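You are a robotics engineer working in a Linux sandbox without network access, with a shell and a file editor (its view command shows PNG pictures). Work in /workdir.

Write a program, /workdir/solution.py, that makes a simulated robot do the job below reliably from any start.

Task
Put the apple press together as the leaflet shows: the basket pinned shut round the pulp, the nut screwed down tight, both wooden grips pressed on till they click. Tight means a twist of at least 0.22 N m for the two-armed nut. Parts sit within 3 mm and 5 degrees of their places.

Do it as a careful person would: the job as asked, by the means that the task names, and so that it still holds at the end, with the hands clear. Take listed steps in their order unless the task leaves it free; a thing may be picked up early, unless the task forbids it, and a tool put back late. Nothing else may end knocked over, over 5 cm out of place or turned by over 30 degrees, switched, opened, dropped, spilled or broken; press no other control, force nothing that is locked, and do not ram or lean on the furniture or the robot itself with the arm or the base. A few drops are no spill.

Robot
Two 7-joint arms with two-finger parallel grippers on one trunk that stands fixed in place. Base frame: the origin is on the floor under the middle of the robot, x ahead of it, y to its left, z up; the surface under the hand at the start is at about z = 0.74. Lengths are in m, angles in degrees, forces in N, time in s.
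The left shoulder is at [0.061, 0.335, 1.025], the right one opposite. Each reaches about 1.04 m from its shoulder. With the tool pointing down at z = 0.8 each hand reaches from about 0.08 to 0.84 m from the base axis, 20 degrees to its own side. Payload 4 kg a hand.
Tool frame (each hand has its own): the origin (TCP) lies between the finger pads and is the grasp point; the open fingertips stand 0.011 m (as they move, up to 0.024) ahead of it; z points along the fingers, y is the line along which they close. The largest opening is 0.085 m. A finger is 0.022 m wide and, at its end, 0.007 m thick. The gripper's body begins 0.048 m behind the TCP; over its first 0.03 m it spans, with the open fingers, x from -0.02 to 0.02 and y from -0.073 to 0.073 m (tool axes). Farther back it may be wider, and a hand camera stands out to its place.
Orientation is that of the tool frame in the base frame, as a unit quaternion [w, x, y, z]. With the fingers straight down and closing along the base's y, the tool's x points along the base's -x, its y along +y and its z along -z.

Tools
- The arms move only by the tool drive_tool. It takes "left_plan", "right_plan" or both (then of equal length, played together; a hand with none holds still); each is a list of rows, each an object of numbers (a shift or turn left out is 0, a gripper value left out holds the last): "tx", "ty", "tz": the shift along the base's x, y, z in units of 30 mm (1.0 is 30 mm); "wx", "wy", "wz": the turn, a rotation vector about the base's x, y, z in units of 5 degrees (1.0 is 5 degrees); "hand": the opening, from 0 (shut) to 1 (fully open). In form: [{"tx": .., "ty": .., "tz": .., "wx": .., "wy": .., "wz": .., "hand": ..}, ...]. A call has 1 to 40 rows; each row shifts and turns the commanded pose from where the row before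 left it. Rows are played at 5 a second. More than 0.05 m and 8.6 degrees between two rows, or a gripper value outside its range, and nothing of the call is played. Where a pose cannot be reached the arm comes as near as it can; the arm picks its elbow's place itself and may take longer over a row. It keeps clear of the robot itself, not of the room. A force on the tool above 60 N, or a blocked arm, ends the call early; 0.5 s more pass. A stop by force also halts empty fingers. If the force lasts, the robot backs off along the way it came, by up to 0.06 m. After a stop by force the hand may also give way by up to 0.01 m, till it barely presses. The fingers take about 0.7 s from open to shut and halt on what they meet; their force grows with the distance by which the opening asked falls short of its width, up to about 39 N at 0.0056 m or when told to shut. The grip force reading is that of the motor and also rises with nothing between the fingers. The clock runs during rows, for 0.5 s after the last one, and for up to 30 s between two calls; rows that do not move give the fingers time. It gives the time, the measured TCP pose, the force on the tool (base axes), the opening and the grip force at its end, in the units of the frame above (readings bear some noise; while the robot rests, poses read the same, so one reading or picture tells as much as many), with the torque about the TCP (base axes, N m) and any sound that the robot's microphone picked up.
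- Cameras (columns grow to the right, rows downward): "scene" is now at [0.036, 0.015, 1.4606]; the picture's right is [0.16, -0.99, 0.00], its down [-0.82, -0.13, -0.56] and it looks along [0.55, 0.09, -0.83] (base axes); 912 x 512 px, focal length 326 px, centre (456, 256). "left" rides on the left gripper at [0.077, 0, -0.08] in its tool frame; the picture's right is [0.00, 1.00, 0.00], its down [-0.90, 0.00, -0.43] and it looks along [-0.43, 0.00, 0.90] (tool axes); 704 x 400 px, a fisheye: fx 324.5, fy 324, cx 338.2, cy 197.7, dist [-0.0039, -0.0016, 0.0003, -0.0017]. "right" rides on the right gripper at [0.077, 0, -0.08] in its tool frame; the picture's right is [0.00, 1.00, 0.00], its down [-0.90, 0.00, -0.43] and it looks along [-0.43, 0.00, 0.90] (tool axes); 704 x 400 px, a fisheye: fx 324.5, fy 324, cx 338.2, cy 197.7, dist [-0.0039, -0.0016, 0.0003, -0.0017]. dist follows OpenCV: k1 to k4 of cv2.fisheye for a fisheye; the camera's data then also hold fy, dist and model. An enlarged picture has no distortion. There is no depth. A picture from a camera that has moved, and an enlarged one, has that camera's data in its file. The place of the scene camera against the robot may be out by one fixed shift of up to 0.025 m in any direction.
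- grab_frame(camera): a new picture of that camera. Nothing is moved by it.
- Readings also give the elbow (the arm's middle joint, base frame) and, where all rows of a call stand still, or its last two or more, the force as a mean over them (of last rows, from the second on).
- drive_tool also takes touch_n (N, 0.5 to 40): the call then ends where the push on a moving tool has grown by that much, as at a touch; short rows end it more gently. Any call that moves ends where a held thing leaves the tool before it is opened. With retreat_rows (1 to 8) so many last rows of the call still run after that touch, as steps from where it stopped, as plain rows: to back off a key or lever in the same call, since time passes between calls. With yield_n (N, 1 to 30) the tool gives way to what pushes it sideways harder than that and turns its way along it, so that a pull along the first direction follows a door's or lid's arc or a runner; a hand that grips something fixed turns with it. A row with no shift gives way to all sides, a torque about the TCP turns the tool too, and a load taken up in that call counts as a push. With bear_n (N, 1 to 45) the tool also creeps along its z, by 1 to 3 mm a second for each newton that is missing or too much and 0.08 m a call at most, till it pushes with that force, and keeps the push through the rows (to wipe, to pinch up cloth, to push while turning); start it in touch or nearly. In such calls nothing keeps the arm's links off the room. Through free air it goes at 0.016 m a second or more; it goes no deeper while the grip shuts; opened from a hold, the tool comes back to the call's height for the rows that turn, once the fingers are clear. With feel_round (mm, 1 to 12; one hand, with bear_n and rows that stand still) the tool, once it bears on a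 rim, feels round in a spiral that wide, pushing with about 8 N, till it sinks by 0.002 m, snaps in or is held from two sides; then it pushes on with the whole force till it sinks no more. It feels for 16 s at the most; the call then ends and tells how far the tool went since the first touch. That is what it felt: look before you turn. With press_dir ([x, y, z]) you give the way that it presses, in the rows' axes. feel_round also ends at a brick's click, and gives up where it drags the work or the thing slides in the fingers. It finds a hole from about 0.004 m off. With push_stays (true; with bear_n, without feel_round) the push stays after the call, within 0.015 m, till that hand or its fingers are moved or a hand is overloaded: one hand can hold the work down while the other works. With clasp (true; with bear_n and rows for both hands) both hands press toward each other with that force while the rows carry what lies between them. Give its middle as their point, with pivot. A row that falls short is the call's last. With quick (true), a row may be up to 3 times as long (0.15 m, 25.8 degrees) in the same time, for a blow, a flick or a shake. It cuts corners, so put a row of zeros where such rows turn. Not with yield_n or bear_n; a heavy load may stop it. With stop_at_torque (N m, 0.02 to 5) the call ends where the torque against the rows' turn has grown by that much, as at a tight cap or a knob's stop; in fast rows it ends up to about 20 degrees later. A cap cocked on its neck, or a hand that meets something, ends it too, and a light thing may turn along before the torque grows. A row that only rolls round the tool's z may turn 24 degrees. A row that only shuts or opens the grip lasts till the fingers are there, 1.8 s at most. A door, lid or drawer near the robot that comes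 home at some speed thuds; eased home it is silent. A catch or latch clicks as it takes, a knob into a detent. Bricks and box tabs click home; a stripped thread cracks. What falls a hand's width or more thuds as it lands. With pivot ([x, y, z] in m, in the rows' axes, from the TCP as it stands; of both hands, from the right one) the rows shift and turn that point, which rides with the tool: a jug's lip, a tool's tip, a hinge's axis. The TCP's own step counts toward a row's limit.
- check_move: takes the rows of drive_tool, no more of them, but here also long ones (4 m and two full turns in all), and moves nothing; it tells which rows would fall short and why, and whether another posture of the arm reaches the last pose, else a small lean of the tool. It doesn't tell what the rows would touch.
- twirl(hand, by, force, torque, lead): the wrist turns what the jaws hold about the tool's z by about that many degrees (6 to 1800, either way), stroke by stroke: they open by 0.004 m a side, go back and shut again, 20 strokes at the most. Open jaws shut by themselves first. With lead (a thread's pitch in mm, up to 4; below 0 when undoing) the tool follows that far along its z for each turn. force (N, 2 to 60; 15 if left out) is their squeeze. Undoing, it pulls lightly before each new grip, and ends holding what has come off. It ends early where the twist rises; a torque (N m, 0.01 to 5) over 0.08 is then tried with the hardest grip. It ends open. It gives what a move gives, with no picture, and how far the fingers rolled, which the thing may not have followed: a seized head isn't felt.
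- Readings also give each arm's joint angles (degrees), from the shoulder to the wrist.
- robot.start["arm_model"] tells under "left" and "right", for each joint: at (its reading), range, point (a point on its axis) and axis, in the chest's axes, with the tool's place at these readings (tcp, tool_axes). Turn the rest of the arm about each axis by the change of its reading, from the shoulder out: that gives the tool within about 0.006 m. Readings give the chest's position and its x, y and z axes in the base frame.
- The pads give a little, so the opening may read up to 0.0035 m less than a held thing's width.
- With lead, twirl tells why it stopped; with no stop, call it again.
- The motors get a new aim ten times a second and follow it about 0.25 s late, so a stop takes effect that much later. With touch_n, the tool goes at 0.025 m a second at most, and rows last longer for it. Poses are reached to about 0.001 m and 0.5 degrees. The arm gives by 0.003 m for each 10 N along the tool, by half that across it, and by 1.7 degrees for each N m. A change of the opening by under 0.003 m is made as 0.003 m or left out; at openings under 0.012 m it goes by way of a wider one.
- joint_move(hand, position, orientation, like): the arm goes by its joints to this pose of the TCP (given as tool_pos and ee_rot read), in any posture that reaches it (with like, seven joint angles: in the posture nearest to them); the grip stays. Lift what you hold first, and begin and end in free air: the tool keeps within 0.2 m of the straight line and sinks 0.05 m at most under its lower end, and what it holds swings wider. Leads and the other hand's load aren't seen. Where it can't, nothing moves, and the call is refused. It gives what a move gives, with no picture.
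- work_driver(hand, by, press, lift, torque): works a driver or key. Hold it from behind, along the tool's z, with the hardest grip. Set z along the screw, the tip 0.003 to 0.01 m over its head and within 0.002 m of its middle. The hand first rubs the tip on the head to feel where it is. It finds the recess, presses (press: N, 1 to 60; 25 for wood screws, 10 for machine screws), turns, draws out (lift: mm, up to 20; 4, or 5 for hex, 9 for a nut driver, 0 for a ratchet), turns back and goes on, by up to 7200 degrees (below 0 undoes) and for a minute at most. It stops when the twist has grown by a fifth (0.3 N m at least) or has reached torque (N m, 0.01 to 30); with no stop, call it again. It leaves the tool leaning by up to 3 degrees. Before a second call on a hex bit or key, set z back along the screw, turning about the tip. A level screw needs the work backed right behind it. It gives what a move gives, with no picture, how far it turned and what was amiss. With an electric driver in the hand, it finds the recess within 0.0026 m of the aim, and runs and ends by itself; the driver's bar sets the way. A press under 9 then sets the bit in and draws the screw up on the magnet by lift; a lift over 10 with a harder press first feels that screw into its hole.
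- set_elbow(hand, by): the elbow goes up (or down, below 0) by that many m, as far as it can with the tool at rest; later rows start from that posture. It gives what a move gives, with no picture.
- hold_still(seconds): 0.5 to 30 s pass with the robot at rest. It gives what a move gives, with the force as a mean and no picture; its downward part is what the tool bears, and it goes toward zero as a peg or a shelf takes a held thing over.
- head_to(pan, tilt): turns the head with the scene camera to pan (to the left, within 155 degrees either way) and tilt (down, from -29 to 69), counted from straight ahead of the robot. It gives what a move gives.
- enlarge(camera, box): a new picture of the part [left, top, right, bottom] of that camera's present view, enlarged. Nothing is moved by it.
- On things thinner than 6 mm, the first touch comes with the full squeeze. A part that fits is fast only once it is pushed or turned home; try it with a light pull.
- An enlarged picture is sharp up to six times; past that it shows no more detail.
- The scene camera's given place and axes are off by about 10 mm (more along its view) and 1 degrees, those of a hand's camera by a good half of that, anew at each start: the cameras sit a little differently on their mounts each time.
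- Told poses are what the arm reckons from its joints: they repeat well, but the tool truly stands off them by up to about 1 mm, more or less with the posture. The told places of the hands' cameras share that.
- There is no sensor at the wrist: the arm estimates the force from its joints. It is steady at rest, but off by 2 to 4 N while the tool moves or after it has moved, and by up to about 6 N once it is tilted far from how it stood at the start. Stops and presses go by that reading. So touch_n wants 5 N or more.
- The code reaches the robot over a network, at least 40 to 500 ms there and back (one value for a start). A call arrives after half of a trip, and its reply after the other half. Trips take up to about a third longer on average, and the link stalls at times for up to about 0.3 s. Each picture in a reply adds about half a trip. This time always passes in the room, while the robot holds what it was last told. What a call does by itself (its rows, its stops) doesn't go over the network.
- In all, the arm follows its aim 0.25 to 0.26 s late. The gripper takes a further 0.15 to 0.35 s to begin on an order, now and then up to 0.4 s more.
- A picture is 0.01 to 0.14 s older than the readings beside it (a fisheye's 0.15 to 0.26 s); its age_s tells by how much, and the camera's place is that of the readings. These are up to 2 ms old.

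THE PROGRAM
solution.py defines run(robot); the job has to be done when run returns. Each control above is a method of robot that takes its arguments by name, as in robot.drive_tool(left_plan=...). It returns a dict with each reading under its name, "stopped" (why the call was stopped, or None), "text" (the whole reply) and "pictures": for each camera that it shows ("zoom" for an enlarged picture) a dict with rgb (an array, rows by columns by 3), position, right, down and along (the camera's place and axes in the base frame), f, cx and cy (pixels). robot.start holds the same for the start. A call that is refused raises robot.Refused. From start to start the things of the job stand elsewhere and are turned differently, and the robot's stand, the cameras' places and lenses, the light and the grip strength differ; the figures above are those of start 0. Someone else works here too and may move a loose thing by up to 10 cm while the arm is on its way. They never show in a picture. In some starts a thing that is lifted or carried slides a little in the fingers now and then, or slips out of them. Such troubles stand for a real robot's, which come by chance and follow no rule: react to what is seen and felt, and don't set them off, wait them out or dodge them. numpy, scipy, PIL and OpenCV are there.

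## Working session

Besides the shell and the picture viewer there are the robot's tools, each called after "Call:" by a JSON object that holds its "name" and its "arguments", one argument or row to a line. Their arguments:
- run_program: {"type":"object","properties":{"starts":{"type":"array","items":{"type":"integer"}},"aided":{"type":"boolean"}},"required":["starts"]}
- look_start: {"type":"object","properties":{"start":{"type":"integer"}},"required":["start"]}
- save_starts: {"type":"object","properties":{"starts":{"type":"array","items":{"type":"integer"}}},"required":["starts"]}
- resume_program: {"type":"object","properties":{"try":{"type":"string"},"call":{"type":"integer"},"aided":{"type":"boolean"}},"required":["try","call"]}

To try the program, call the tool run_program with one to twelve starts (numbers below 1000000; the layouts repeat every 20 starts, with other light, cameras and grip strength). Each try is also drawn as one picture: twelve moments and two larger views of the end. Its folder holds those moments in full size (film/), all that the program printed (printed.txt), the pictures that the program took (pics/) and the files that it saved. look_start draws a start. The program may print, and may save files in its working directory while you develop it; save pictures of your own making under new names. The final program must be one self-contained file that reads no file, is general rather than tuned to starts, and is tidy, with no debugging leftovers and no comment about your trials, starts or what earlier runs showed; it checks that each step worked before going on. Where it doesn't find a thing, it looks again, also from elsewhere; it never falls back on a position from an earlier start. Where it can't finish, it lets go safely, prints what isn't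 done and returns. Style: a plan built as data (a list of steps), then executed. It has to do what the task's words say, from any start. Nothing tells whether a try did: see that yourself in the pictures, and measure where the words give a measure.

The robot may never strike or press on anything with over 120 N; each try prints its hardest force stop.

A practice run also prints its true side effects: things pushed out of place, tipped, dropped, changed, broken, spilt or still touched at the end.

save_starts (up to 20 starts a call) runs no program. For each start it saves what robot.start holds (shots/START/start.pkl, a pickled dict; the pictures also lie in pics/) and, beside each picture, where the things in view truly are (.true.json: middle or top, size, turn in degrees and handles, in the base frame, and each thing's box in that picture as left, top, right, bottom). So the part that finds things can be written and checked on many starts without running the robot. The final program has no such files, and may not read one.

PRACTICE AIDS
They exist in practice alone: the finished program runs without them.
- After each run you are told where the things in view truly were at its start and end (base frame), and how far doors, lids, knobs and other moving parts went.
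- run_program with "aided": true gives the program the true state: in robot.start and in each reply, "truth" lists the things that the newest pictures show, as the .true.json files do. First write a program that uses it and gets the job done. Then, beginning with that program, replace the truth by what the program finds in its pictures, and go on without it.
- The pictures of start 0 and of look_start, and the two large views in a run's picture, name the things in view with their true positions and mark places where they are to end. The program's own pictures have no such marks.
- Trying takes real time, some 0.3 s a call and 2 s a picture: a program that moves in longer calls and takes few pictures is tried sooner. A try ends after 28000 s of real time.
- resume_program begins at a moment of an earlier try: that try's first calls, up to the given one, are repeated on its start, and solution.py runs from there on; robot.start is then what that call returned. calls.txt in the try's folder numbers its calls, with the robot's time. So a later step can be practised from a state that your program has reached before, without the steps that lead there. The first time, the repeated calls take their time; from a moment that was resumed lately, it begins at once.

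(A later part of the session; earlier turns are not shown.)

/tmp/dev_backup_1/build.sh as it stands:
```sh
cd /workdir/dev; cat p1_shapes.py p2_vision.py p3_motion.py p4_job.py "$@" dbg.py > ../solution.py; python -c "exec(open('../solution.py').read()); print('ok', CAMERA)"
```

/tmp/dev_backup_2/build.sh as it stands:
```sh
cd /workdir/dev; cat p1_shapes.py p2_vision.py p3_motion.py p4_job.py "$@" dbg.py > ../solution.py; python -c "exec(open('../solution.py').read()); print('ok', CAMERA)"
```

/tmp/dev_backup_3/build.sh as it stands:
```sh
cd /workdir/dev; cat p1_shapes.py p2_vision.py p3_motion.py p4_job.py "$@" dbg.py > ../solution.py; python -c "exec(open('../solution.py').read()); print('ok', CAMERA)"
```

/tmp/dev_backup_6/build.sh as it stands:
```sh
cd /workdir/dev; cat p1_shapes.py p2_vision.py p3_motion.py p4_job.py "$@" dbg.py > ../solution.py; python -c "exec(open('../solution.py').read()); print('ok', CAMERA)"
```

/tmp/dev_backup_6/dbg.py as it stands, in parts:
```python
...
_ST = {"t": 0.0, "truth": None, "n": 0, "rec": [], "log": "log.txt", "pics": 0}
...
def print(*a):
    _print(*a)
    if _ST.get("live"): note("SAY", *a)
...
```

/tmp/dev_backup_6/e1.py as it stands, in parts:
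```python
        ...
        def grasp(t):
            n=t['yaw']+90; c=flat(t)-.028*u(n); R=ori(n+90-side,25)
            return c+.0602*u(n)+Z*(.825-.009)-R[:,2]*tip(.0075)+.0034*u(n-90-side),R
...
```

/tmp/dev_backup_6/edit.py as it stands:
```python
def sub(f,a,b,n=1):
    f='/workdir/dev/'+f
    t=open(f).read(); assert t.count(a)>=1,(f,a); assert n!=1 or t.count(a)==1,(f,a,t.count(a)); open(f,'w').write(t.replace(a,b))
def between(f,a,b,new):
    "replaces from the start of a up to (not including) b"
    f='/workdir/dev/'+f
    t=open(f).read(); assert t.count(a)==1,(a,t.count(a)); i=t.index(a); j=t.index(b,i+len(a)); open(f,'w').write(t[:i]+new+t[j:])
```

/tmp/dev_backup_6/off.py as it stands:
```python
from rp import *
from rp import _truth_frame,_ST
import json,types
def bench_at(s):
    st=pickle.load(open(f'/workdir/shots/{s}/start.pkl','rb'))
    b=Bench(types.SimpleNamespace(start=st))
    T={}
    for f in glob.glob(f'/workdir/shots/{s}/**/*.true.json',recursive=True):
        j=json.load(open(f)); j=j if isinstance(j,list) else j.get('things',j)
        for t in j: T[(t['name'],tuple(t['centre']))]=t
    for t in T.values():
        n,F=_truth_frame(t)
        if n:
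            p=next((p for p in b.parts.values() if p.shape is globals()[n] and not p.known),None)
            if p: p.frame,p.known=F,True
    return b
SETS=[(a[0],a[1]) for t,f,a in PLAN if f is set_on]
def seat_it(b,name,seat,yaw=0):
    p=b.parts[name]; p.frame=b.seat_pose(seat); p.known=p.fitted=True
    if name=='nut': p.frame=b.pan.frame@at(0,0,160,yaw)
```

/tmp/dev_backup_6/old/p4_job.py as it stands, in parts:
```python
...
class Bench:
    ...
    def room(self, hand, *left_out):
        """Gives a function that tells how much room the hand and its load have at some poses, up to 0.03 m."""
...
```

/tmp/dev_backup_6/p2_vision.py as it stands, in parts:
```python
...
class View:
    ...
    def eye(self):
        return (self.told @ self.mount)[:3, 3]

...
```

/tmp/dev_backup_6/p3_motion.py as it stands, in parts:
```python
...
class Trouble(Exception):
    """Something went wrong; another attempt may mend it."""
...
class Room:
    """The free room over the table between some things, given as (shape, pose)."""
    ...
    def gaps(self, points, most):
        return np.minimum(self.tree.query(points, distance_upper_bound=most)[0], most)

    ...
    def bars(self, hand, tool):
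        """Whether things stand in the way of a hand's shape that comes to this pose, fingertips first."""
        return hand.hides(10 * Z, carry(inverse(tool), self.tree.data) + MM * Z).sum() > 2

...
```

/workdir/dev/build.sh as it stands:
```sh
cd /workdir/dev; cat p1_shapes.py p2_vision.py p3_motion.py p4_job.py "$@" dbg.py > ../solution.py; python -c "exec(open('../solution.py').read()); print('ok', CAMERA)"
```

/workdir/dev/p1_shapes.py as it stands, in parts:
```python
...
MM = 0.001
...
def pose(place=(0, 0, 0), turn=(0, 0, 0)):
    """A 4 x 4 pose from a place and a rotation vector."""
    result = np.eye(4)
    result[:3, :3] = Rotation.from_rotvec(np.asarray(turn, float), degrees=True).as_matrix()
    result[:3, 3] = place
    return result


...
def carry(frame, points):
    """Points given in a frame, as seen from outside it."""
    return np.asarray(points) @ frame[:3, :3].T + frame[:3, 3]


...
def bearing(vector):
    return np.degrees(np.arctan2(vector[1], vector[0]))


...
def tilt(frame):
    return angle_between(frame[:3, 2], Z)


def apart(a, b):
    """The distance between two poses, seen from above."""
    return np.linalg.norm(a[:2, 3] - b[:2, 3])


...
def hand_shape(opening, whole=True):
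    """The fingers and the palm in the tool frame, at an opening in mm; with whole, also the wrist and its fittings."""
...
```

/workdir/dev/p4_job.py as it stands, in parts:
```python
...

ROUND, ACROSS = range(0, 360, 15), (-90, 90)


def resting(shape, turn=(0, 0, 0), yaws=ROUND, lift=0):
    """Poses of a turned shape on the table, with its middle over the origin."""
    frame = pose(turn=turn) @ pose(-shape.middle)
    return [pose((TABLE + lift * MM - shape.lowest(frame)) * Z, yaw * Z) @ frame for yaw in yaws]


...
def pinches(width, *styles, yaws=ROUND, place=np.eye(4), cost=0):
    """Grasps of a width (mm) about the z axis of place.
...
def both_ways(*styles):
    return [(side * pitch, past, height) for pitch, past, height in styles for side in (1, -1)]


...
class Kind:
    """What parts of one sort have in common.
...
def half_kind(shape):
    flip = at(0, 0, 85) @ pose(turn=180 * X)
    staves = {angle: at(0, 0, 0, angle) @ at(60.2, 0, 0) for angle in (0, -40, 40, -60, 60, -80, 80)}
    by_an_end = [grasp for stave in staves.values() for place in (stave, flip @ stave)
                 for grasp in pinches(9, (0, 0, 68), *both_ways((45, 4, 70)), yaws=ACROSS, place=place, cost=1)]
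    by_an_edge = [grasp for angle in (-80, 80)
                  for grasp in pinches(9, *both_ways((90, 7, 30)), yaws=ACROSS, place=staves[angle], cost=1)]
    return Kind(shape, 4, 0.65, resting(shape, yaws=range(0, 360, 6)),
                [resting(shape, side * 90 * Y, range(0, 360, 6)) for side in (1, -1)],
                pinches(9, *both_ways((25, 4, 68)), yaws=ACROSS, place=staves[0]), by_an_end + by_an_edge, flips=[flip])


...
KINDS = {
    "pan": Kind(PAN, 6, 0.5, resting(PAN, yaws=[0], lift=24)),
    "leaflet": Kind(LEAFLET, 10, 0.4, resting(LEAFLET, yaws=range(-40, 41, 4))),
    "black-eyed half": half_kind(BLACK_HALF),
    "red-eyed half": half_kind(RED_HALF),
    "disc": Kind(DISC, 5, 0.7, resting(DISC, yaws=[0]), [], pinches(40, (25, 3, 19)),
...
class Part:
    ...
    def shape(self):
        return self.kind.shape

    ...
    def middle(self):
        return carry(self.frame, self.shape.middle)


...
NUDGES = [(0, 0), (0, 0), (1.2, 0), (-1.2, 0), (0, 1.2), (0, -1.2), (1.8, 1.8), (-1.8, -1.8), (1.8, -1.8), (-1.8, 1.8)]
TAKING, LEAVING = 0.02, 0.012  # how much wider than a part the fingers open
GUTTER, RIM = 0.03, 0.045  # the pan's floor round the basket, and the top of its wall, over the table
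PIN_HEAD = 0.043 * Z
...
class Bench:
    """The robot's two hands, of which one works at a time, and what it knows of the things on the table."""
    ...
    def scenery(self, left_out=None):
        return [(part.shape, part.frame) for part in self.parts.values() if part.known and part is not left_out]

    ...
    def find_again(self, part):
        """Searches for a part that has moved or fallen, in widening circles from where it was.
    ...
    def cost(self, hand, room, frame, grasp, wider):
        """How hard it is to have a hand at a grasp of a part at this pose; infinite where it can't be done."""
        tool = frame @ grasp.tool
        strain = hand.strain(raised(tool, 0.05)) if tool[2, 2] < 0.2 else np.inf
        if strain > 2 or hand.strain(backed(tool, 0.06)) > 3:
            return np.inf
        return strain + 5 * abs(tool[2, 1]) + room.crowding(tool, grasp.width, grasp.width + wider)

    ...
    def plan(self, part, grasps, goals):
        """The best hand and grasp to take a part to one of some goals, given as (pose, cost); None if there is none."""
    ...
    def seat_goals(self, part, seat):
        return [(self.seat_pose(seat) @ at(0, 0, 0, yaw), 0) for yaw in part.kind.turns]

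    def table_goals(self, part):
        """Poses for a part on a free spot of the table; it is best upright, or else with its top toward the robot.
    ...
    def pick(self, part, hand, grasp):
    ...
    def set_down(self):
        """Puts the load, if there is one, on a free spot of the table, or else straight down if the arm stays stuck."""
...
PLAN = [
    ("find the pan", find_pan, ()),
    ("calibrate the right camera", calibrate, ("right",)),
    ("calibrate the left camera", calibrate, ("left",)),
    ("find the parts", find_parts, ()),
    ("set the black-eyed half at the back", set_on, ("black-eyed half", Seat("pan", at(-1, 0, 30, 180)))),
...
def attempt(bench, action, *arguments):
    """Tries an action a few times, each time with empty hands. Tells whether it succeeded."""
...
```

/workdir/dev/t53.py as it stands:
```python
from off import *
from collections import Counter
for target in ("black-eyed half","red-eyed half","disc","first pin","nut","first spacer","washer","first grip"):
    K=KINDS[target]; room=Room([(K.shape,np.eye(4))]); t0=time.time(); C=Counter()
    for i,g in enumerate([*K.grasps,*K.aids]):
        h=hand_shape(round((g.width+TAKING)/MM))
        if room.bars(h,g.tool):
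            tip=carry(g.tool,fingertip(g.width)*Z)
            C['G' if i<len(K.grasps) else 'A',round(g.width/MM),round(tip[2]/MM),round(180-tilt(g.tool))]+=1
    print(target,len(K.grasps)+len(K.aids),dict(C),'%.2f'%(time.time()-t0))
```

```bash
cd /workdir/dev; python - <<'E'
from edit import *
sub('p4_job.py','''TAKING, LEAVING = 0.02, 0.012  # how much wider than a part the fingers open
''','')
sub('p4_job.py','''ROUND, ACROSS = range(0, 360, 15), (-90, 90)
''','''ROUND, ACROSS = range(0, 360, 15), (-90, 90)
TAKING, LEAVING = 0.02, 0.012  # how much wider than a part the fingers open
''')
sub('p4_job.py','''    return Kind(shape, 4, 0.65, resting(shape, yaws=range(0, 360, 6)),
                [resting(shape, side * 90 * Y, range(0, 360, 6)) for side in (1, -1)],
                pinches(9, *both_ways((25, 4, 68)), yaws=ACROSS, place=staves[0]), by_an_end + by_an_edge, flips=[flip])
''','''    itself, hand = Room([(shape, np.eye(4))]), hand_shape(round(9 + TAKING / MM))
    return Kind(shape, 4, 0.65, resting(shape, yaws=range(0, 360, 6)),
                [resting(shape, side * 90 * Y, range(0, 360, 6)) for side in (1, -1)],
                pinches(9, *both_ways((25, 4, 68)), yaws=ACROSS, place=staves[0]),
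                [grasp for grasp in by_an_end + by_an_edge if not itself.bars(hand, grasp.tool)], flips=[flip])
''')
E
cat > chaos3.py <<'E'


# ===== dev: the robot itself turns the halves upside down, then has to put that right =====
_goals0 = Bench.table_goals
def _goals1(s, part):
    G = _goals0(s, part)
    return [(g @ part.kind.flips[0], c) for g, c in G] if _OV.get("on") else G
Bench.table_goals = _goals1
_OV = {}
def _turn_over(bench, name):
    part = bench.parts[name]
    for _ in range(5):
        if not part.known: bench.find_again(part)
        if tilt(part.frame) > 170: return
        choice = bench.plan(part, [*part.kind.grasps, *part.kind.aids], bench.table_goals(part))
        if not choice: raise Trouble("no way to turn it over")
        bench.pick(part, *choice); bench.set_down()
    raise Trouble("not turned over")
def run(robot):
    bench = Bench(robot)
    for title, f, a in PLAN[:4]: attempt(bench, f, *a)
    for title, f, a in PLAN[4:6]:
        _OV["on"] = True; print("turned over" if attempt(bench, _turn_over, a[0]) else "NOT turned over", a[0], "%.0f" % _ST["t"]); _OV["on"] = False
        print("OK" if attempt(bench, f, *a) else "FAILED", a[0], "%.0f" % _ST["t"])
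E
sh build.sh chaos3.py; time python t52.py over f0 f1
```

```text
ok [[ 0.   -0.9  -0.43  0.08]
 [ 1.    0.    0.    0.  ]
 [ 0.   -0.43  0.9  -0.08]
 [ 0.    0.    0.    1.  ]]
black-eyed half over s92p135>cradle,s92p45>U,D(2s) s92p135>cradle,s92p45>U,D(3s) s68p135>arch,s68p45>U,D(2s) s68p135>arch,NONE(2s) s68p135>arch,s68p45>U,D(2s) s92p135>cradle,s92p45>U,D(2s) s92p135>cradle,s92p45>U,D(3s) s92p135>cradle,s92p45>U,D(3s) s92p135>cradle,s92p45>U,D(3s) s68p135>arch,s68p45>U,D(3s) s68p135>arch,s68p45>U,D(3s) s48p135>arch,s68p45>U,D(2s) s92p135>cradle,s92p45>U,D(3s) s92p135>cradle,s92p45>U,D(2s) s92p135>cradle,s92p45>U,D(2s) s92p135>cradle,s92p45>U,D(2s) s68p135>arch,s68p45>U,D(3s) s92p135>cradle,s92p45>U,D(2s) s68p135>arch,s68p45>U,D(2s) s92p135>cradle,s92p45>U,D(3s)
black-eyed half f0 s96p90>cradle,s92p45>U,D(2s) s92p45>U,D(1s) s96p90>cradle,s92p45>U,s40p0>U,s6p25>U,D(4s) s92p45>U,D(1s) s92p45>U,D(1s) s96p90>cradle,s92p45>U,D(2s) s92p45>U,D(1s) s96p90>cradle,s92p45>U,D(2s) s96p90>cradle,s92p45>U,D(2s) s96p90>cradle,s92p45>U,D(2s) s92p45>U,D(1s) s96p90>cradle,s92p45>U,D(2s) s96p90>cradle,s92p45>U,D(2s) s96p90>cradle,s92p45>U,D(1s) s96p90>cradle,s92p45>U,D(2s) s96p90>cradle,s92p45>U,D(1s) s96p90>cradle,s92p45>U,D(2s) s92p45>U,D(1s) s96p90>cradle,s92p45>U,D(2s) s92p45>U,D(1s)
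black-eyed half f1 s68p135>arch,s68p45>U,D(1s) s68p45>U,D(1s) s68p135>arch,s68p45>U,D(2s) s48p45>U,D(1s) s68p135>arch,s68p45>U,D(2s) s68p45>U,D(1s) s68p135>arch,s68p45>U,D(2s) s48p45>U,D(1s) s68p135>arch,s68p45>U,D(3s) s68p45>U,D(1s) s68p45>U,D(1s) s28p45>U,D(1s) s68p45>U,D(1s) s68p45>U,D(1s) NONE(0s) s68p45>U,D(1s) NONE(0s) NONE(0s) s28p45>U,D(1s) NONE(0s)
red-eyed half over s72p135>cradle,s96p90>cradle,s72p45>U,D(3s) s92p135>cradle,s72p45>U,D(3s) s68p135>arch,s68p45>U,D(4s) s72p135>cradle,s72p45>U,D(3s) s92p135>cradle,s72p45>U,D(2s) s92p135>cradle,s72p45>U,D(2s) s92p135>cradle,s72p45>U,D(3s) s92p135>cradle,s72p45>U,D(3s) s68p135>arch,s48p45>U,D(2s) s92p135>cradle,s72p45>U,D(3s) s92p135>cradle,s72p45>U,D(2s) s92p135>cradle,s72p45>U,D(2s) s92p135>cradle,s96p90>cradle,s72p45>U,D(3s) s68p135>arch,s68p135>arch,s68p135>arch,s68p135>arch,s68p135>arch,s68p135>arch,(6s) s92p135>cradle,s72p45>U,D(2s) s92p135>cradle,s72p45>U,D(2s) s92p135>cradle,s72p45>U,D(3s) s92p135>cradle,s72p45>U,D(3s) s68p135>arch,s68p45>U,D(3s) s92p135>cradle,s96p90>cradle,s72p45>U,D(3s)
red-eyed half f0 s96p90>cradle,s72p45>U,D(2s) s72p45>U,D(1s) s72p45>U,D(1s) s96p90>cradle,s72p45>U,D(2s) s96p90>cradle,s96p90>cradle,s72p45>U,D(2s) s72p45>U,D(1s) s96p90>cradle,s72p45>U,D(2s) s72p45>U,D(1s) s96p90>cradle,s72p45>U,D(1s) s96p90>cradle,s96p90>cradle,s72p45>U,D(3s) s96p90>cradle,s72p45>U,s6p25>U,s6p25>U,D(2s) s96p90>cradle,s72p45>U,D(1s) s72p45>U,D(1s) s72p45>U,D(1s) s96p90>cradle,s72p45>U,D(2s) s72p45>U,D(1s) s72p45>U,D(1s) s72p45>U,D(1s) s72p45>U,D(1s) s96p90>cradle,s72p45>U,D(2s)
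red-eyed half f1 s68p45>U,D(1s) s68p45>U,D(1s) s68p45>U,D(1s) s68p45>U,s6p25>U,D(3s) s68p135>arch,s28p45>U,D(2s) s68p45>U,D(1s) s68p45>U,D(1s) s68p45>U,D(1s) s68p135>arch,s48p45>U,D(1s) s68p45>U,D(1s) s68p135>arch,s68p45>U,D(1s) s48p45>U,D(1s) NONE(0s) s68p45>U,D(1s) s28p45>U,D(1s) s28p45>U,D(1s) s68p45>U,D(1s) s68p45>U,D(1s) s68p45>U,D(1s) s28p45>U,D(1s)
real	3m29.373s
user	6m39.536s
sys	0m0.641s
```

```bash
cd /workdir/dev; python - <<'E'
from edit import *
sub('p4_job.py','''                 for grasp in pinches(9, (0, 0, 68), *both_ways((45, 4, 70)), yaws=ACROSS, place=place, cost=1)]
''','''                 for grasp in pinches(9, (0, 0, 68), *both_ways((45, 4, 70), (62, 6, 76)),
                                      yaws=ACROSS, place=place, cost=1)]
''')
E
python t53.py | head -2; time OMP_NUM_THREADS=1 python t52.py over f1
```

```text
black-eyed half 108 {} 0.06
red-eyed half 104 {} 0.05
black-eyed half over s92p135>cradle,s92p45>U,D(3s) s94p118>cradle,s92p45>U,D(3s) s68p135>arch,s68p45>U,D(3s) s68p135>arch,NONE(2s) s68p135>arch,s68p45>U,D(2s) s74p118>cradle,s92p45>U,D(2s) s94p118>cradle,s92p45>U,D(3s) s92p135>cradle,s92p45>U,D(3s) s74p118>cradle,s94p62>U,D(2s) s68p135>arch,s68p45>U,D(3s) s68p135>arch,s68p45>U,D(3s) s48p135>arch,s68p45>U,D(2s) s94p118>cradle,s92p45>U,D(3s) s94p118>cradle,s92p45>U,D(3s) s94p118>cradle,s92p45>U,D(3s) s92p135>cradle,s92p45>U,D(3s) s68p135>arch,s68p45>U,D(3s) s94p118>cradle,s92p45>U,D(3s) s68p135>arch,s68p45>U,D(4s) s92p135>cradle,s94p62>U,D(3s)
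black-eyed half f1 s48p135>arch,s68p45>U,D(1s) s68p45>U,D(1s) s28p45>U,D(1s) s68p45>U,D(2s) s68p45>U,D(1s) s48p45>U,D(0s) s68p45>U,D(1s) s68p135>arch,s68p45>U,D(2s) s68p135>arch,s68p45>U,D(2s) NONE(0s) NONE(0s) s68p45>U,D(1s) s68p45>U,D(1s) s48p45>U,D(1s) s68p135>arch,s68p45>U,D(2s) s68p45>U,D(1s) s68p135>arch,s68p45>U,D(2s) s68p45>U,D(1s) NONE(0s) s68p135>arch,s68p135>arch,s68p135>arch,s68p135>arch,s68p135>arch,s68p135>arch,(5s)
red-eyed half over s94p118>cradle,s94p62>U,D(3s) s94p118>cradle,s94p62>U,D(4s) s94p118>cradle,s94p62>U,s0p0>U,s6p25>U,s6p25>U,s6p25>U,(7s) s74p118>cradle,s94p62>U,D(3s) s94p118>cradle,s94p62>U,D(2s) s94p118>cradle,s94p62>U,D(3s) s74p118>cradle,s94p62>U,D(3s) s74p118>cradle,s94p62>U,D(3s) s94p118>cradle,s94p62>U,D(3s) s94p118>cradle,s94p62>U,D(4s) s74p118>cradle,s94p62>U,s6p25>U,D(3s) s48p135>arch,s68p45>U,D(2s) s94p118>cradle,s94p62>U,D(3s) s74p118>cradle,s94p62>U,D(2s) s92p135>cradle,s94p62>U,D(2s) s92p135>cradle,s94p62>U,D(2s) s68p135>arch,s68p135>arch,s68p135>arch,s68p135>arch,s68p135>arch,s68p135>arch,(6s) s74p118>cradle,s94p62>U,D(3s) s92p135>cradle,s94p62>U,D(2s) s68p135>arch,s68p135>arch,s68p135>arch,s68p135>arch,s68p135>arch,s68p135>arch,(3s)
red-eyed half f1 s68p45>U,D(0s) s68p135>arch,s68p45>U,D(1s) s68p45>U,D(1s) s68p45>U,D(1s) s68p45>U,D(1s) s68p45>U,D(1s) s68p45>U,D(1s) s48p135>arch,s68p45>U,D(1s) s68p45>U,D(1s) s68p135>arch,s68p45>U,D(1s) s68p45>U,D(0s) s68p45>U,D(1s) s48p45>U,D(1s) s68p45>U,D(0s) NONE(0s) s68p135>arch,s48p45>U,D(1s) s68p45>U,D(1s) s68p45>U,D(1s) s68p135>arch,s68p45>U,s6p25>U,s6p25>U,s6p25>U,s6p25>U,(3s) s28p45>U,D(0s)
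real	2m42.653s
user	2m41.681s
sys	0m0.336s
```

```bash
cd /workdir/dev; python - <<'E'
from edit import *
sub('p4_job.py','''                 for grasp in pinches(9, (0, 0, 68), *both_ways((45, 4, 70), (62, 6, 76)),
                                      yaws=ACROSS, place=place, cost=1)]
''','''                 for grasp in pinches(9, (0, 0, 68), *both_ways((45, 4, 70)), yaws=ACROSS, place=place, cost=1)]
''')
E
cat > t54.py <<'E'
from off import *
import sys
from multiprocessing import Pool
def case(a):
    target,label,i=a; rng=np.random.default_rng(i); s=i%20
    K=KINDS[target]; rest={'over':K.rests[0]@K.flips[0],'f0':K.falls[0][0],'f1':K.falls[1][0],'up':K.rests[0]}[label]
    b=bench_at(s); b.chance=rng
    for name,seat in SETS:
        if name==target: break
        seat_it(b,name,seat,s*37)
    p=b.parts[name]; room=Room(b.scenery(p))
    while True:
        k=rng.random(); xy=p.middle[:2]*k+b.pan.frame[:2,3]*(1-k)+rng.normal(0,.06,2)
        F=pose((*xy,0),rng.uniform(0,360)*Z)@rest
        if room.gaps(carry(F,p.shape.cloud),.02).min()>.003 and apart(pose((*xy,0)),b.pan.frame)>.1 and xy[0]>.33: break
    p.frame=F; r=[]
    for n in range(7):
        b.setbacks=1+n//3
        c=b.plan(p,p.kind.grasps,b.seat_goals(p,seat))
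        if c: return n,r
        G=b.table_goals(p); c=b.plan(p,[*p.kind.grasps,*p.kind.aids],G)
        if not c: return 'NONE',r
        h,g=c; room=Room(b.scenery(p)); p.frame=min(G,key=lambda x:x[1]+b.cost(h,room,x[0],g,LEAVING))[0]
        posture='U' if tilt(p.frame)<10 else 'over' if tilt(p.frame)>170 else 'arch' if p.frame[2,0]>.5 else 'cradle'
        r.append('%s@%s(pan%s) %.0f gap%.0f'%(posture,np.round(p.middle[:2]/MM),np.round((p.middle[:2]-b.pan.frame[:2,3])/MM),bearing(p.frame[:3,0 if posture=='U' else 2]),room.gaps(carry(p.frame,p.shape.cloud),.2).min()/MM))
    return 'LOOP',r
exec(os.environ.get('X',''))
if __name__=='__main__':
    from collections import Counter
    with Pool(2) as P:
        for target in ("black-eyed half","red-eyed half"):
            for label in sys.argv[1:]:
                R=P.map(case,[(target,label,i) for i in range(40)],2)
                print(target,label,dict(Counter(r[0] for r in R)))
                for i,r in enumerate(R):
                    if r[0] in('LOOP','NONE') and r[1] or r[0] in (4,5,6): print('   ',i,r[0],' | '.join(r[1][:4]))
E
time OMP_NUM_THREADS=1 python t54.py over up
```

```text
black-eyed half over {2: 37, 'LOOP': 3}
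    19 LOOP arch@[600. 220.](pan[112. 135.]) -108 gap2 | arch@[600. 220.](pan[112. 135.]) -108 gap2 | arch@[600. 220.](pan[112. 135.]) -108 gap2 | arch@[600. 220.](pan[112. 135.]) -108 gap2
    23 LOOP arch@[640. 260.](pan[ 90. 163.]) -108 gap22 | arch@[640. 260.](pan[ 90. 163.]) -108 gap22 | arch@[640. 260.](pan[ 90. 163.]) -108 gap22 | arch@[640. 260.](pan[ 90. 163.]) -108 gap22
    38 LOOP arch@[600. 220.](pan[102. 113.]) -96 gap1 | arch@[600. 220.](pan[102. 113.]) -120 gap1 | arch@[600. 220.](pan[102. 113.]) -114 gap1 | arch@[600. 220.](pan[102. 113.]) -114 gap1
black-eyed half up {0: 40}
red-eyed half over {2: 32, 3: 4, 6: 1, 'LOOP': 2, 4: 1}
    8 6 arch@[620. 340.](pan[137. 218.]) -126 gap78 | arch@[620. 340.](pan[137. 218.]) -126 gap78 | arch@[620. 340.](pan[137. 218.]) -126 gap78 | arch@[620. 340.](pan[137. 218.]) -126 gap78
    16 LOOP arch@[620. 340.](pan[100. 220.]) -102 gap73 | arch@[620. 340.](pan[100. 220.]) -96 gap79 | arch@[620. 340.](pan[100. 220.]) -102 gap73 | arch@[620. 340.](pan[100. 220.]) -102 gap73
    19 4 cradle@[600. 220.](pan[112. 135.]) -114 gap16 | cradle@[600. 220.](pan[112. 135.]) 180 gap10 | cradle@[600. 220.](pan[112. 135.]) 168 gap11 | U@[600. 220.](pan[112. 135.]) -144 gap8
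    39 LOOP arch@[600. 220.](pan[112. 135.]) -108 gap1 | arch@[600. 220.](pan[112. 135.]) -108 gap1 | arch@[600. 220.](pan[112. 135.]) -108 gap1 | arch@[600. 220.](pan[112. 135.]) -108 gap1
red-eyed half up {0: 39, 1: 1}
real	1m26.496s
user	2m39.182s
sys	0m0.409s
```

```bash
cd /workdir/dev; sh build.sh chaos3.py | head -1
```

```text
ok [[ 0.   -0.9  -0.43  0.08]
```

Call:
{"name": "run_program", "arguments": {
  "starts": [40,41,42,44,45,46,47,49],
  "aided": true
}}

```text
start 40: the program ran to its end; ended at 1550 s after 420 calls; force stops 0; side effects: none; picture: runs/039_start40/film.png
truly, at the start (base frame, m): iron press pan middle [0.515, 0.115, 0.83], turned -103.0 degrees; basket half with black eyes middle [0.586, 0.346, 0.783], turned -56.0 degrees; basket half with red eyes middle [0.391, 0.338, 0.783], turned 71.0 degrees; pressing disc middle [0.608, -0.074, 0.756], turned -81.0 degrees; thick steel washer middle [0.383, -0.198, 0.744], turned -112.0 degrees; brass-headed pin middle [0.452, 0.5, 0.771], turned -84.0 degrees; dark spacer block middle [0.406, -0.069, 0.747], turned -63.0 degrees; brass-headed pin middle [0.598, 0.518, 0.771], turned -84.0 degrees; dark spacer block middle [0.491, -0.094, 0.747], turned -72.0 degrees; two-armed nut middle [0.326, -0.141, 0.76], turned -93.0 degrees; wooden grip middle [0.477, -0.251, 0.761], turned -78.0 degrees; wooden grip middle [0.674, -0.283, 0.761], turned -125.0 degrees; leaflet middle [0.798, 0.113, 0.873], turned -95.0 degrees; pin holder middle [0.452, 0.5, 0.758], turned -84.0 degrees; pin holder middle [0.598, 0.518, 0.758], turned -84.0 degrees
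truly, at the end (base frame, m): iron press pan middle [0.515, 0.115, 0.83], turned -103.0 degrees; basket half with black eyes middle [0.556, 0.106, 0.813], turned -103.0 degrees; basket half with red eyes middle [0.501, 0.119, 0.813], turned 77.0 degrees; pressing disc middle [0.608, -0.074, 0.756], turned -81.0 degrees; thick steel washer middle [0.383, -0.198, 0.744], turned -112.0 degrees; brass-headed pin middle [0.452, 0.5, 0.771], turned -84.0 degrees; dark spacer block middle [0.406, -0.069, 0.747], turned -63.0 degrees; brass-headed pin middle [0.598, 0.518, 0.771], turned -84.0 degrees; dark spacer block middle [0.491, -0.094, 0.747], turned -72.0 degrees; two-armed nut middle [0.326, -0.141, 0.76], turned -93.0 degrees; wooden grip middle [0.477, -0.251, 0.761], turned -78.0 degrees; wooden grip middle [0.674, -0.283, 0.761], turned -125.0 degrees; leaflet middle [0.798, 0.113, 0.873], turned -95.0 degrees; pin holder middle [0.452, 0.5, 0.758], turned -84.0 degrees; pin holder middle [0.598, 0.518, 0.758], turned -84.0 degrees
Setback: the fingers missed the black-eyed half.
turned over black-eyed half 372
OK black-eyed half 613
turned over red-eyed half 826
Setback: the fingers missed the red-eyed half.
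Setback: the fingers missed the red-eyed half.
Setback: the red-eyed half is nowhere to be seen.
OK red-eyed half 1549

start 41: the program ran to its end; ended at 693 s after 240 calls; force stops 0; side effects: press front is still touched; picture: runs/039_start41/film.png
truly, at the start (base frame, m): iron press pan middle [0.433, 0.087, 0.83], turned -92.0 degrees; basket half with black eyes middle [0.586, 0.322, 0.783], turned -106.0 degrees; basket half with red eyes middle [0.359, 0.367, 0.783], turned 106.0 degrees; pressing disc middle [0.591, -0.087, 0.756], turned -90.0 degrees; thick steel washer middle [0.411, -0.263, 0.744], turned -121.0 degrees; brass-headed pin middle [0.47, 0.403, 0.771], turned -105.0 degrees; dark spacer block middle [0.454, -0.056, 0.747], turned -81.0 degrees; brass-headed pin middle [0.445, 0.514, 0.771], turned -105.0 degrees; dark spacer block middle [0.396, -0.136, 0.747], turned -78.0 degrees; two-armed nut middle [0.314, -0.128, 0.76], turned -82.0 degrees; wooden grip middle [0.649, -0.19, 0.761], turned -107.0 degrees; wooden grip middle [0.476, -0.255, 0.761], turned -65.0 degrees; pin holder middle [0.47, 0.403, 0.758], turned -105.0 degrees; pin holder middle [0.445, 0.514, 0.758], turned -105.0 degrees; leaflet middle [0.811, 0.093, 0.873], turned -76.0 degrees
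truly, at the end (base frame, m): iron press pan middle [0.433, 0.087, 0.83], turned -92.0 degrees; basket half with black eyes middle [0.475, 0.085, 0.813], turned -92.0 degrees; basket half with red eyes middle [0.451, 0.563, 1.069], turned 100.0 degrees; pressing disc middle [0.591, -0.087, 0.756], turned -90.0 degrees; thick steel washer middle [0.411, -0.263, 0.744], turned -121.0 degrees; brass-headed pin middle [0.47, 0.403, 0.771], turned -105.0 degrees; dark spacer block middle [0.454, -0.056, 0.747], turned -81.0 degrees; brass-headed pin middle [0.445, 0.514, 0.771], turned -105.0 degrees; dark spacer block middle [0.396, -0.136, 0.747], turned -78.0 degrees; two-armed nut middle [0.314, -0.128, 0.76], turned -82.0 degrees; wooden grip middle [0.649, -0.19, 0.761], turned -107.0 degrees; wooden grip middle [0.476, -0.255, 0.761], turned -65.0 degrees; pin holder middle [0.445, 0.514, 0.758], turned -105.0 degrees; pin holder middle [0.47, 0.403, 0.758], turned -105.0 degrees
turned over black-eyed half 256
Setback: the fingers missed the black-eyed half.
OK black-eyed half 552
Setback: the fingers missed the red-eyed half.
Setback: the left arm was stopped on its way.
Setback: joint_move was refused: it found no way there; nothing moved.
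Setback: joint_move was refused: it found no way there; nothing moved.
Setback: joint_move was refused: it found no way there; nothing moved.
Setback: joint_move was refused: it found no way there; nothing moved.
NOT turned over red-eyed half 683
Setback: joint_move was refused: it found no way there; nothing moved.
Setback: joint_move was refused: it found no way there; nothing moved.
Setback: joint_move was refused: it found no way there; nothing moved.
Setback: joint_move was refused: it found no way there; nothing moved.
Setback: joint_move was refused: it found no way there; nothing moved.
Setback: joint_move was refused: it found no way there; nothing moved.
FAILED red-eyed half 693

start 42: the program ran to its end; ended at 1039 s after 303 calls; force stops 0; side effects: none; picture: runs/039_start42/film.png
truly, at the start (base frame, m): iron press pan middle [0.419, 0.096, 0.83], turned -65.0 degrees; basket half with black eyes middle [0.553, 0.342, 0.783], turned -84.0 degrees; basket half with red eyes middle [0.44, 0.334, 0.783], turned 87.0 degrees; pressing disc middle [0.547, -0.102, 0.756], turned -87.0 degrees; thick steel washer middle [0.396, -0.259, 0.744], turned -102.0 degrees; brass-headed pin middle [0.455, 0.513, 0.771], turned -96.0 degrees; dark spacer block middle [0.45, -0.07, 0.747], turned -90.0 degrees; brass-headed pin middle [0.675, 0.402, 0.771], turned -99.0 degrees; dark spacer block middle [0.449, -0.168, 0.747], turned -97.0 degrees; two-armed nut middle [0.369, -0.123, 0.76], turned -110.0 degrees; wooden grip middle [0.622, -0.225, 0.761], turned -78.0 degrees; wooden grip middle [0.667, -0.278, 0.761], turned -53.0 degrees; leaflet middle [0.739, 0.125, 0.873], turned -91.0 degrees
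truly, at the end (base frame, m): iron press pan middle [0.419, 0.096, 0.83], turned -65.0 degrees; basket half with black eyes middle [0.458, 0.114, 0.813], turned -65.0 degrees; basket half with red eyes middle [0.406, 0.09, 0.813], turned 115.0 degrees; pressing disc middle [0.547, -0.102, 0.756], turned -87.0 degrees; thick steel washer middle [0.396, -0.259, 0.744], turned -102.0 degrees; brass-headed pin middle [0.455, 0.513, 0.771], turned -96.0 degrees; dark spacer block middle [0.45, -0.07, 0.747], turned -90.0 degrees; brass-headed pin middle [0.676, 0.402, 0.771], turned -99.0 degrees; dark spacer block middle [0.449, -0.168, 0.747], turned -97.0 degrees; two-armed nut middle [0.369, -0.123, 0.76], turned -110.0 degrees; wooden grip middle [0.622, -0.225, 0.761], turned -78.0 degrees; wooden grip middle [0.667, -0.278, 0.761], turned -53.0 degrees; leaflet middle [0.739, 0.125, 0.873], turned -91.0 degrees; pin holder middle [0.676, 0.401, 0.758], turned -99.0 degrees; pin holder middle [0.455, 0.513, 0.758], turned -96.0 degrees
turned over black-eyed half 289
OK black-eyed half 512
Setback: the fingers missed the red-eyed half.
Setback: the fingers missed the red-eyed half.
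turned over red-eyed half 891
OK red-eyed half 1039

start 44: the program ran to its end; ended at 1285 s after 401 calls; force stops 0; side effects: press front is still touched; picture: runs/039_start44/film.png
truly, at the start (base frame, m): iron press pan middle [0.517, 0.098, 0.83], turned -109.0 degrees; basket half with black eyes middle [0.656, 0.327, 0.783], turned -76.0 degrees; basket half with red eyes middle [0.475, 0.347, 0.783], turned 98.0 degrees; pressing disc middle [0.599, -0.111, 0.756], turned -85.0 degrees; thick steel washer middle [0.44, -0.236, 0.744], turned -82.0 degrees; brass-headed pin middle [0.351, 0.441, 0.771], turned -117.0 degrees; dark spacer block middle [0.334, -0.027, 0.747], turned -86.0 degrees; brass-headed pin middle [0.502, 0.508, 0.771], turned -120.0 degrees; dark spacer block middle [0.456, -0.163, 0.747], turned -67.0 degrees; two-armed nut middle [0.369, -0.157, 0.76], turned -109.0 degrees; wooden grip middle [0.533, -0.237, 0.761], turned -101.0 degrees; wooden grip middle [0.537, -0.308, 0.761], turned -97.0 degrees
truly, at the end (base frame, m): iron press pan middle [0.517, 0.098, 0.83], turned -109.0 degrees; basket half with black eyes middle [0.556, 0.084, 0.813], turned -109.0 degrees; basket half with red eyes middle [0.451, 0.564, 1.068], turned 100.0 degrees; pressing disc middle [0.599, -0.111, 0.756], turned -85.0 degrees; thick steel washer middle [0.44, -0.236, 0.744], turned -82.0 degrees; brass-headed pin middle [0.351, 0.441, 0.771], turned -117.0 degrees; dark spacer block middle [0.334, -0.027, 0.747], turned -86.0 degrees; brass-headed pin middle [0.502, 0.508, 0.771], turned -120.0 degrees; dark spacer block middle [0.456, -0.163, 0.747], turned -67.0 degrees; two-armed nut middle [0.369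, -0.157, 0.76], turned -109.0 degrees; wooden grip middle [0.533, -0.237, 0.761], turned -101.0 degrees; wooden grip middle [0.537, -0.308, 0.761], turned -97.0 degrees; pin holder middle [0.502, 0.508, 0.758], turned -120.0 degrees; pin holder middle [0.351, 0.441, 0.758], turned -117.0 degrees
Setback: the fingers missed the black-eyed half.
Setback: the fingers missed the black-eyed half.
turned over black-eyed half 464
Setback: the fingers missed the black-eyed half.
Setback: the fingers missed the black-eyed half.
OK black-eyed half 939
Setback: the fingers missed the red-eyed half.
Setback: the fingers missed the red-eyed half.
Setback: the fingers missed the red-eyed half.
Setback: the fingers missed the red-eyed half.
Setback: joint_move was refused: it found no way there; nothing moved.
Setback: joint_move was refused: it found no way there; nothing moved.
NOT turned over red-eyed half 1275
Setback: joint_move was refused: it found no way there; nothing moved.
Setback: joint_move was refused: it found no way there; nothing moved.
Setback: joint_move was refused: it found no way there; nothing moved.
Setback: joint_move was refused: it found no way there; nothing moved.
Setback: joint_move was refused: it found no way there; nothing moved.
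Setback: joint_move was refused: it found no way there; nothing moved.
FAILED red-eyed half 1285

start 45: the program ran to its end; ended at 4528 s after 1025 calls; force stops 0; side effects: none; picture: runs/039_start45/film.png
truly, at the start (base frame, m): iron press pan middle [0.508, 0.085, 0.83], turned -86.0 degrees; basket half with black eyes middle [0.58, 0.302, 0.783], turned -101.0 degrees; basket half with red eyes middle [0.381, 0.331, 0.783], turned 61.0 degrees; pressing disc middle [0.543, -0.143, 0.756], turned -90.0 degrees; thick steel washer middle [0.425, -0.266, 0.744], turned -86.0 degrees; brass-headed pin middle [0.369, 0.473, 0.771], turned -78.0 degrees; dark spacer block middle [0.442, -0.062, 0.747], turned -101.0 degrees; brass-headed pin middle [0.553, 0.504, 0.771], turned -109.0 degrees; dark spacer block middle [0.398, -0.149, 0.747], turned -76.0 degrees; two-armed nut middle [0.302, -0.067, 0.76], turned -99.0 degrees; wooden grip middle [0.667, -0.198, 0.761], turned -85.0 degrees; wooden grip middle [0.476, -0.243, 0.761], turned -122.0 degrees
truly, at the end (base frame, m): iron press pan middle [0.492, 0.057, 0.83], turned -80.0 degrees; basket half with black eyes middle [0.654, 0.304, 0.775], turned -43.0 degrees; basket half with red eyes middle [0.619, 0.362, 0.782], turned -158.0 degrees; pressing disc middle [0.543, -0.143, 0.756], turned -90.0 degrees; thick steel washer middle [0.425, -0.266, 0.744], turned -86.0 degrees; brass-headed pin middle [0.369, 0.473, 0.771], turned -78.0 degrees; dark spacer block middle [0.442, -0.062, 0.747], turned -101.0 degrees; brass-headed pin middle [0.553, 0.504, 0.771], turned -109.0 degrees; dark spacer block middle [0.398, -0.149, 0.747], turned -76.0 degrees; two-armed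 nut middle [0.302, -0.067, 0.76], turned -99.0 degrees; wooden grip middle [0.667, -0.198, 0.761], turned -85.0 degrees; wooden grip middle [0.476, -0.243, 0.761], turned -122.0 degrees; pin holder middle [0.369, 0.473, 0.758], turned -78.0 degrees; pin holder middle [0.553, 0.504, 0.758], turned -109.0 degrees
turned over black-eyed half 294
Setback: the fingers missed the black-eyed half.
Setback: the fingers missed the black-eyed half.
Setback: the fingers missed the black-eyed half.
Setback: the fingers missed the black-eyed half.
Setback: the fingers missed the black-eyed half.
Setback: the black-eyed half has shifted in the fingers.
FAILED black-eyed half 955
Setback: the fingers missed the red-eyed half.
Setback: the red-eyed half is nowhere to be seen.
Setback: the red-eyed half is nowhere to be seen.
Setback: the red-eyed half is nowhere to be seen.
Setback: the red-eyed half is nowhere to be seen.
Setback: the red-eyed half is nowhere to be seen.
NOT turned over red-eyed half 2787
Setback: the red-eyed half is nowhere to be seen.
Setback: the red-eyed half is nowhere to be seen.
Setback: the red-eyed half is nowhere to be seen.
Setback: the red-eyed half is nowhere to be seen.
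Setback: the red-eyed half is nowhere to be seen.
Setback: the red-eyed half is nowhere to be seen.
FAILED red-eyed half 4527

start 46: the program ran to its end; ended at 1087 s after 323 calls; force stops 0; side effects: none; picture: runs/039_start46/film.png
truly, at the start (base frame, m): iron press pan middle [0.444, 0.064, 0.83], turned -88.0 degrees; basket half with black eyes middle [0.567, 0.305, 0.783], turned -93.0 degrees; basket half with red eyes middle [0.341, 0.278, 0.783], turned 85.0 degrees; pressing disc middle [0.569, -0.128, 0.756], turned -109.0 degrees; thick steel washer middle [0.436, -0.219, 0.744], turned -108.0 degrees; brass-headed pin middle [0.485, 0.428, 0.771], turned -89.0 degrees; dark spacer block middle [0.44, -0.073, 0.747], turned -97.0 degrees; brass-headed pin middle [0.417, 0.5, 0.771], turned -104.0 degrees; dark spacer block middle [0.433, -0.149, 0.747], turned -101.0 degrees; two-armed nut middle [0.359, -0.168, 0.76], turned -85.0 degrees; wooden grip middle [0.589, -0.26, 0.761], turned -118.0 degrees; wooden grip middle [0.497, -0.303, 0.761], turned -111.0 degrees; leaflet middle [0.799, 0.163, 0.873], turned -92.0 degrees
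truly, at the end (base frame, m): iron press pan middle [0.444, 0.064, 0.83], turned -88.0 degrees; basket half with black eyes middle [0.486, 0.065, 0.813], turned -89.0 degrees; basket half with red eyes middle [0.429, 0.062, 0.813], turned 92.0 degrees; pressing disc middle [0.569, -0.128, 0.756], turned -109.0 degrees; thick steel washer middle [0.436, -0.219, 0.744], turned -108.0 degrees; brass-headed pin middle [0.485, 0.428, 0.771], turned -89.0 degrees; dark spacer block middle [0.44, -0.073, 0.747], turned -97.0 degrees; brass-headed pin middle [0.417, 0.5, 0.771], turned -104.0 degrees; dark spacer block middle [0.433, -0.149, 0.747], turned -101.0 degrees; two-armed nut middle [0.359, -0.168, 0.76], turned -85.0 degrees; wooden grip middle [0.589, -0.26, 0.761], turned -118.0 degrees; wooden grip middle [0.497, -0.303, 0.761], turned -111.0 degrees; leaflet middle [0.799, 0.163, 0.873], turned -92.0 degrees; pin holder middle [0.485, 0.428, 0.758], turned -89.0 degrees
Setback: the fingers missed the black-eyed half.
turned over black-eyed half 327
Setback: the black-eyed half isn't where it was.
OK black-eyed half 620
turned over red-eyed half 871
OK red-eyed half 1086

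start 47: the program ran to its end; ended at 949 s after 308 calls; force stops 0; side effects: press front is still touched; picture: runs/039_start47/film.png
truly, at the start (base frame, m): iron press pan middle [0.505, 0.102, 0.83], turned -98.0 degrees; basket half with black eyes middle [0.589, 0.314, 0.783], turned -96.0 degrees; basket half with red eyes middle [0.378, 0.33, 0.783], turned 108.0 degrees; pressing disc middle [0.608, -0.125, 0.756], turned -102.0 degrees; thick steel washer middle [0.408, -0.234, 0.744], turned -82.0 degrees; brass-headed pin middle [0.398, 0.481, 0.771], turned -104.0 degrees; dark spacer block middle [0.474, -0.043, 0.747], turned -91.0 degrees; brass-headed pin middle [0.568, 0.529, 0.771], turned -74.0 degrees; dark spacer block middle [0.459, -0.152, 0.747], turned -86.0 degrees; two-armed nut middle [0.341, -0.096, 0.76], turned -87.0 degrees; wooden grip middle [0.485, -0.283, 0.761], turned -79.0 degrees; wooden grip middle [0.627, -0.272, 0.761], turned -128.0 degrees; leaflet middle [0.773, 0.172, 0.873], turned -84.0 degrees
truly, at the end (base frame, m): iron press pan middle [0.505, 0.102, 0.83], turned -98.0 degrees; basket half with black eyes middle [0.547, 0.096, 0.813], turned -98.0 degrees; basket half with red eyes middle [0.418, 0.635, 1.076], turned -148.0 degrees; pressing disc middle [0.608, -0.125, 0.756], turned -102.0 degrees; thick steel washer middle [0.408, -0.234, 0.744], turned -82.0 degrees; brass-headed pin middle [0.398, 0.481, 0.771], turned -104.0 degrees; dark spacer block middle [0.474, -0.043, 0.747], turned -91.0 degrees; brass-headed pin middle [0.568, 0.529, 0.771], turned -74.0 degrees; dark spacer block middle [0.459, -0.152, 0.747], turned -86.0 degrees; two-armed nut middle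 [0.341, -0.096, 0.76], turned -87.0 degrees; wooden grip middle [0.485, -0.283, 0.761], turned -79.0 degrees; wooden grip middle [0.627, -0.272, 0.761], turned -128.0 degrees; pin holder middle [0.398, 0.481, 0.758], turned -104.0 degrees; pin holder middle [0.568, 0.529, 0.758], turned -74.0 degrees
turned over black-eyed half 246
OK black-eyed half 466
Setback: the red-eyed half slipped out of the fingers.
Setback: the fingers missed the red-eyed half.
Setback: the fingers missed the red-eyed half.
Setback: the fingers missed the red-eyed half.
Setback: the fingers missed the red-eyed half.
Setback: the fingers missed the red-eyed half.
NOT turned over red-eyed half 866
Setback: the left arm was stopped on its way.
Setback: joint_move was refused: it found no way there; nothing moved.
Setback: joint_move was refused: it found no way there; nothing moved.
Setback: joint_move was refused: it found no way there; nothing moved.
Setback: joint_move was refused: it found no way there; nothing moved.
Setback: joint_move was refused: it found no way there; nothing moved.
FAILED red-eyed half 949

start 49: the program ran to its end; ended at 1287 s after 373 calls; force stops 0; side effects: none; picture: runs/039_start49/film.png
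truly, at the start (base frame, m): iron press pan middle [0.479, 0.092, 0.83], turned -83.0 degrees; basket half with black eyes middle [0.601, 0.352, 0.783], turned -79.0 degrees; basket half with red eyes middle [0.4, 0.339, 0.783], turned 51.0 degrees; pressing disc middle [0.582, -0.123, 0.756], turned -91.0 degrees; thick steel washer middle [0.343, -0.214, 0.744], turned -110.0 degrees; brass-headed pin middle [0.372, 0.516, 0.771], turned -103.0 degrees; dark spacer block middle [0.39, -0.068, 0.747], turned -85.0 degrees; brass-headed pin middle [0.645, 0.509, 0.771], turned -74.0 degrees; dark spacer block middle [0.462, -0.159, 0.747], turned -106.0 degrees; two-armed nut middle [0.3, -0.022, 0.76], turned -97.0 degrees; wooden grip middle [0.551, -0.229, 0.761], turned -121.0 degrees; wooden grip middle [0.548, -0.288, 0.761], turned -88.0 degrees
truly, at the end (base frame, m): iron press pan middle [0.479, 0.092, 0.83], turned -83.0 degrees; basket half with black eyes middle [0.521, 0.098, 0.813], turned -83.0 degrees; basket half with red eyes middle [0.464, 0.091, 0.813], turned 97.0 degrees; pressing disc middle [0.582, -0.123, 0.756], turned -91.0 degrees; thick steel washer middle [0.343, -0.214, 0.744], turned -110.0 degrees; brass-headed pin middle [0.372, 0.516, 0.771], turned -103.0 degrees; dark spacer block middle [0.39, -0.068, 0.747], turned -85.0 degrees; brass-headed pin middle [0.645, 0.509, 0.771], turned -74.0 degrees; dark spacer block middle [0.462, -0.159, 0.747], turned -106.0 degrees; two-armed nut middle [0.3, -0.022, 0.76], turned -97.0 degrees; wooden grip middle [0.551, -0.229, 0.761], turned -121.0 degrees; wooden grip middle [0.548, -0.288, 0.761], turned -88.0 degrees; leaflet middle [0.771, 0.091, 0.873], turned -91.0 degrees
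turned over black-eyed half 278
OK black-eyed half 504
Setback: the fingers missed the red-eyed half.
Setback: the fingers missed the red-eyed half.
Setback: the fingers missed the red-eyed half.
Setback: the fingers missed the red-eyed half.
turned over red-eyed half 970
Setback: the fingers missed the red-eyed half.
OK red-eyed half 1287
```

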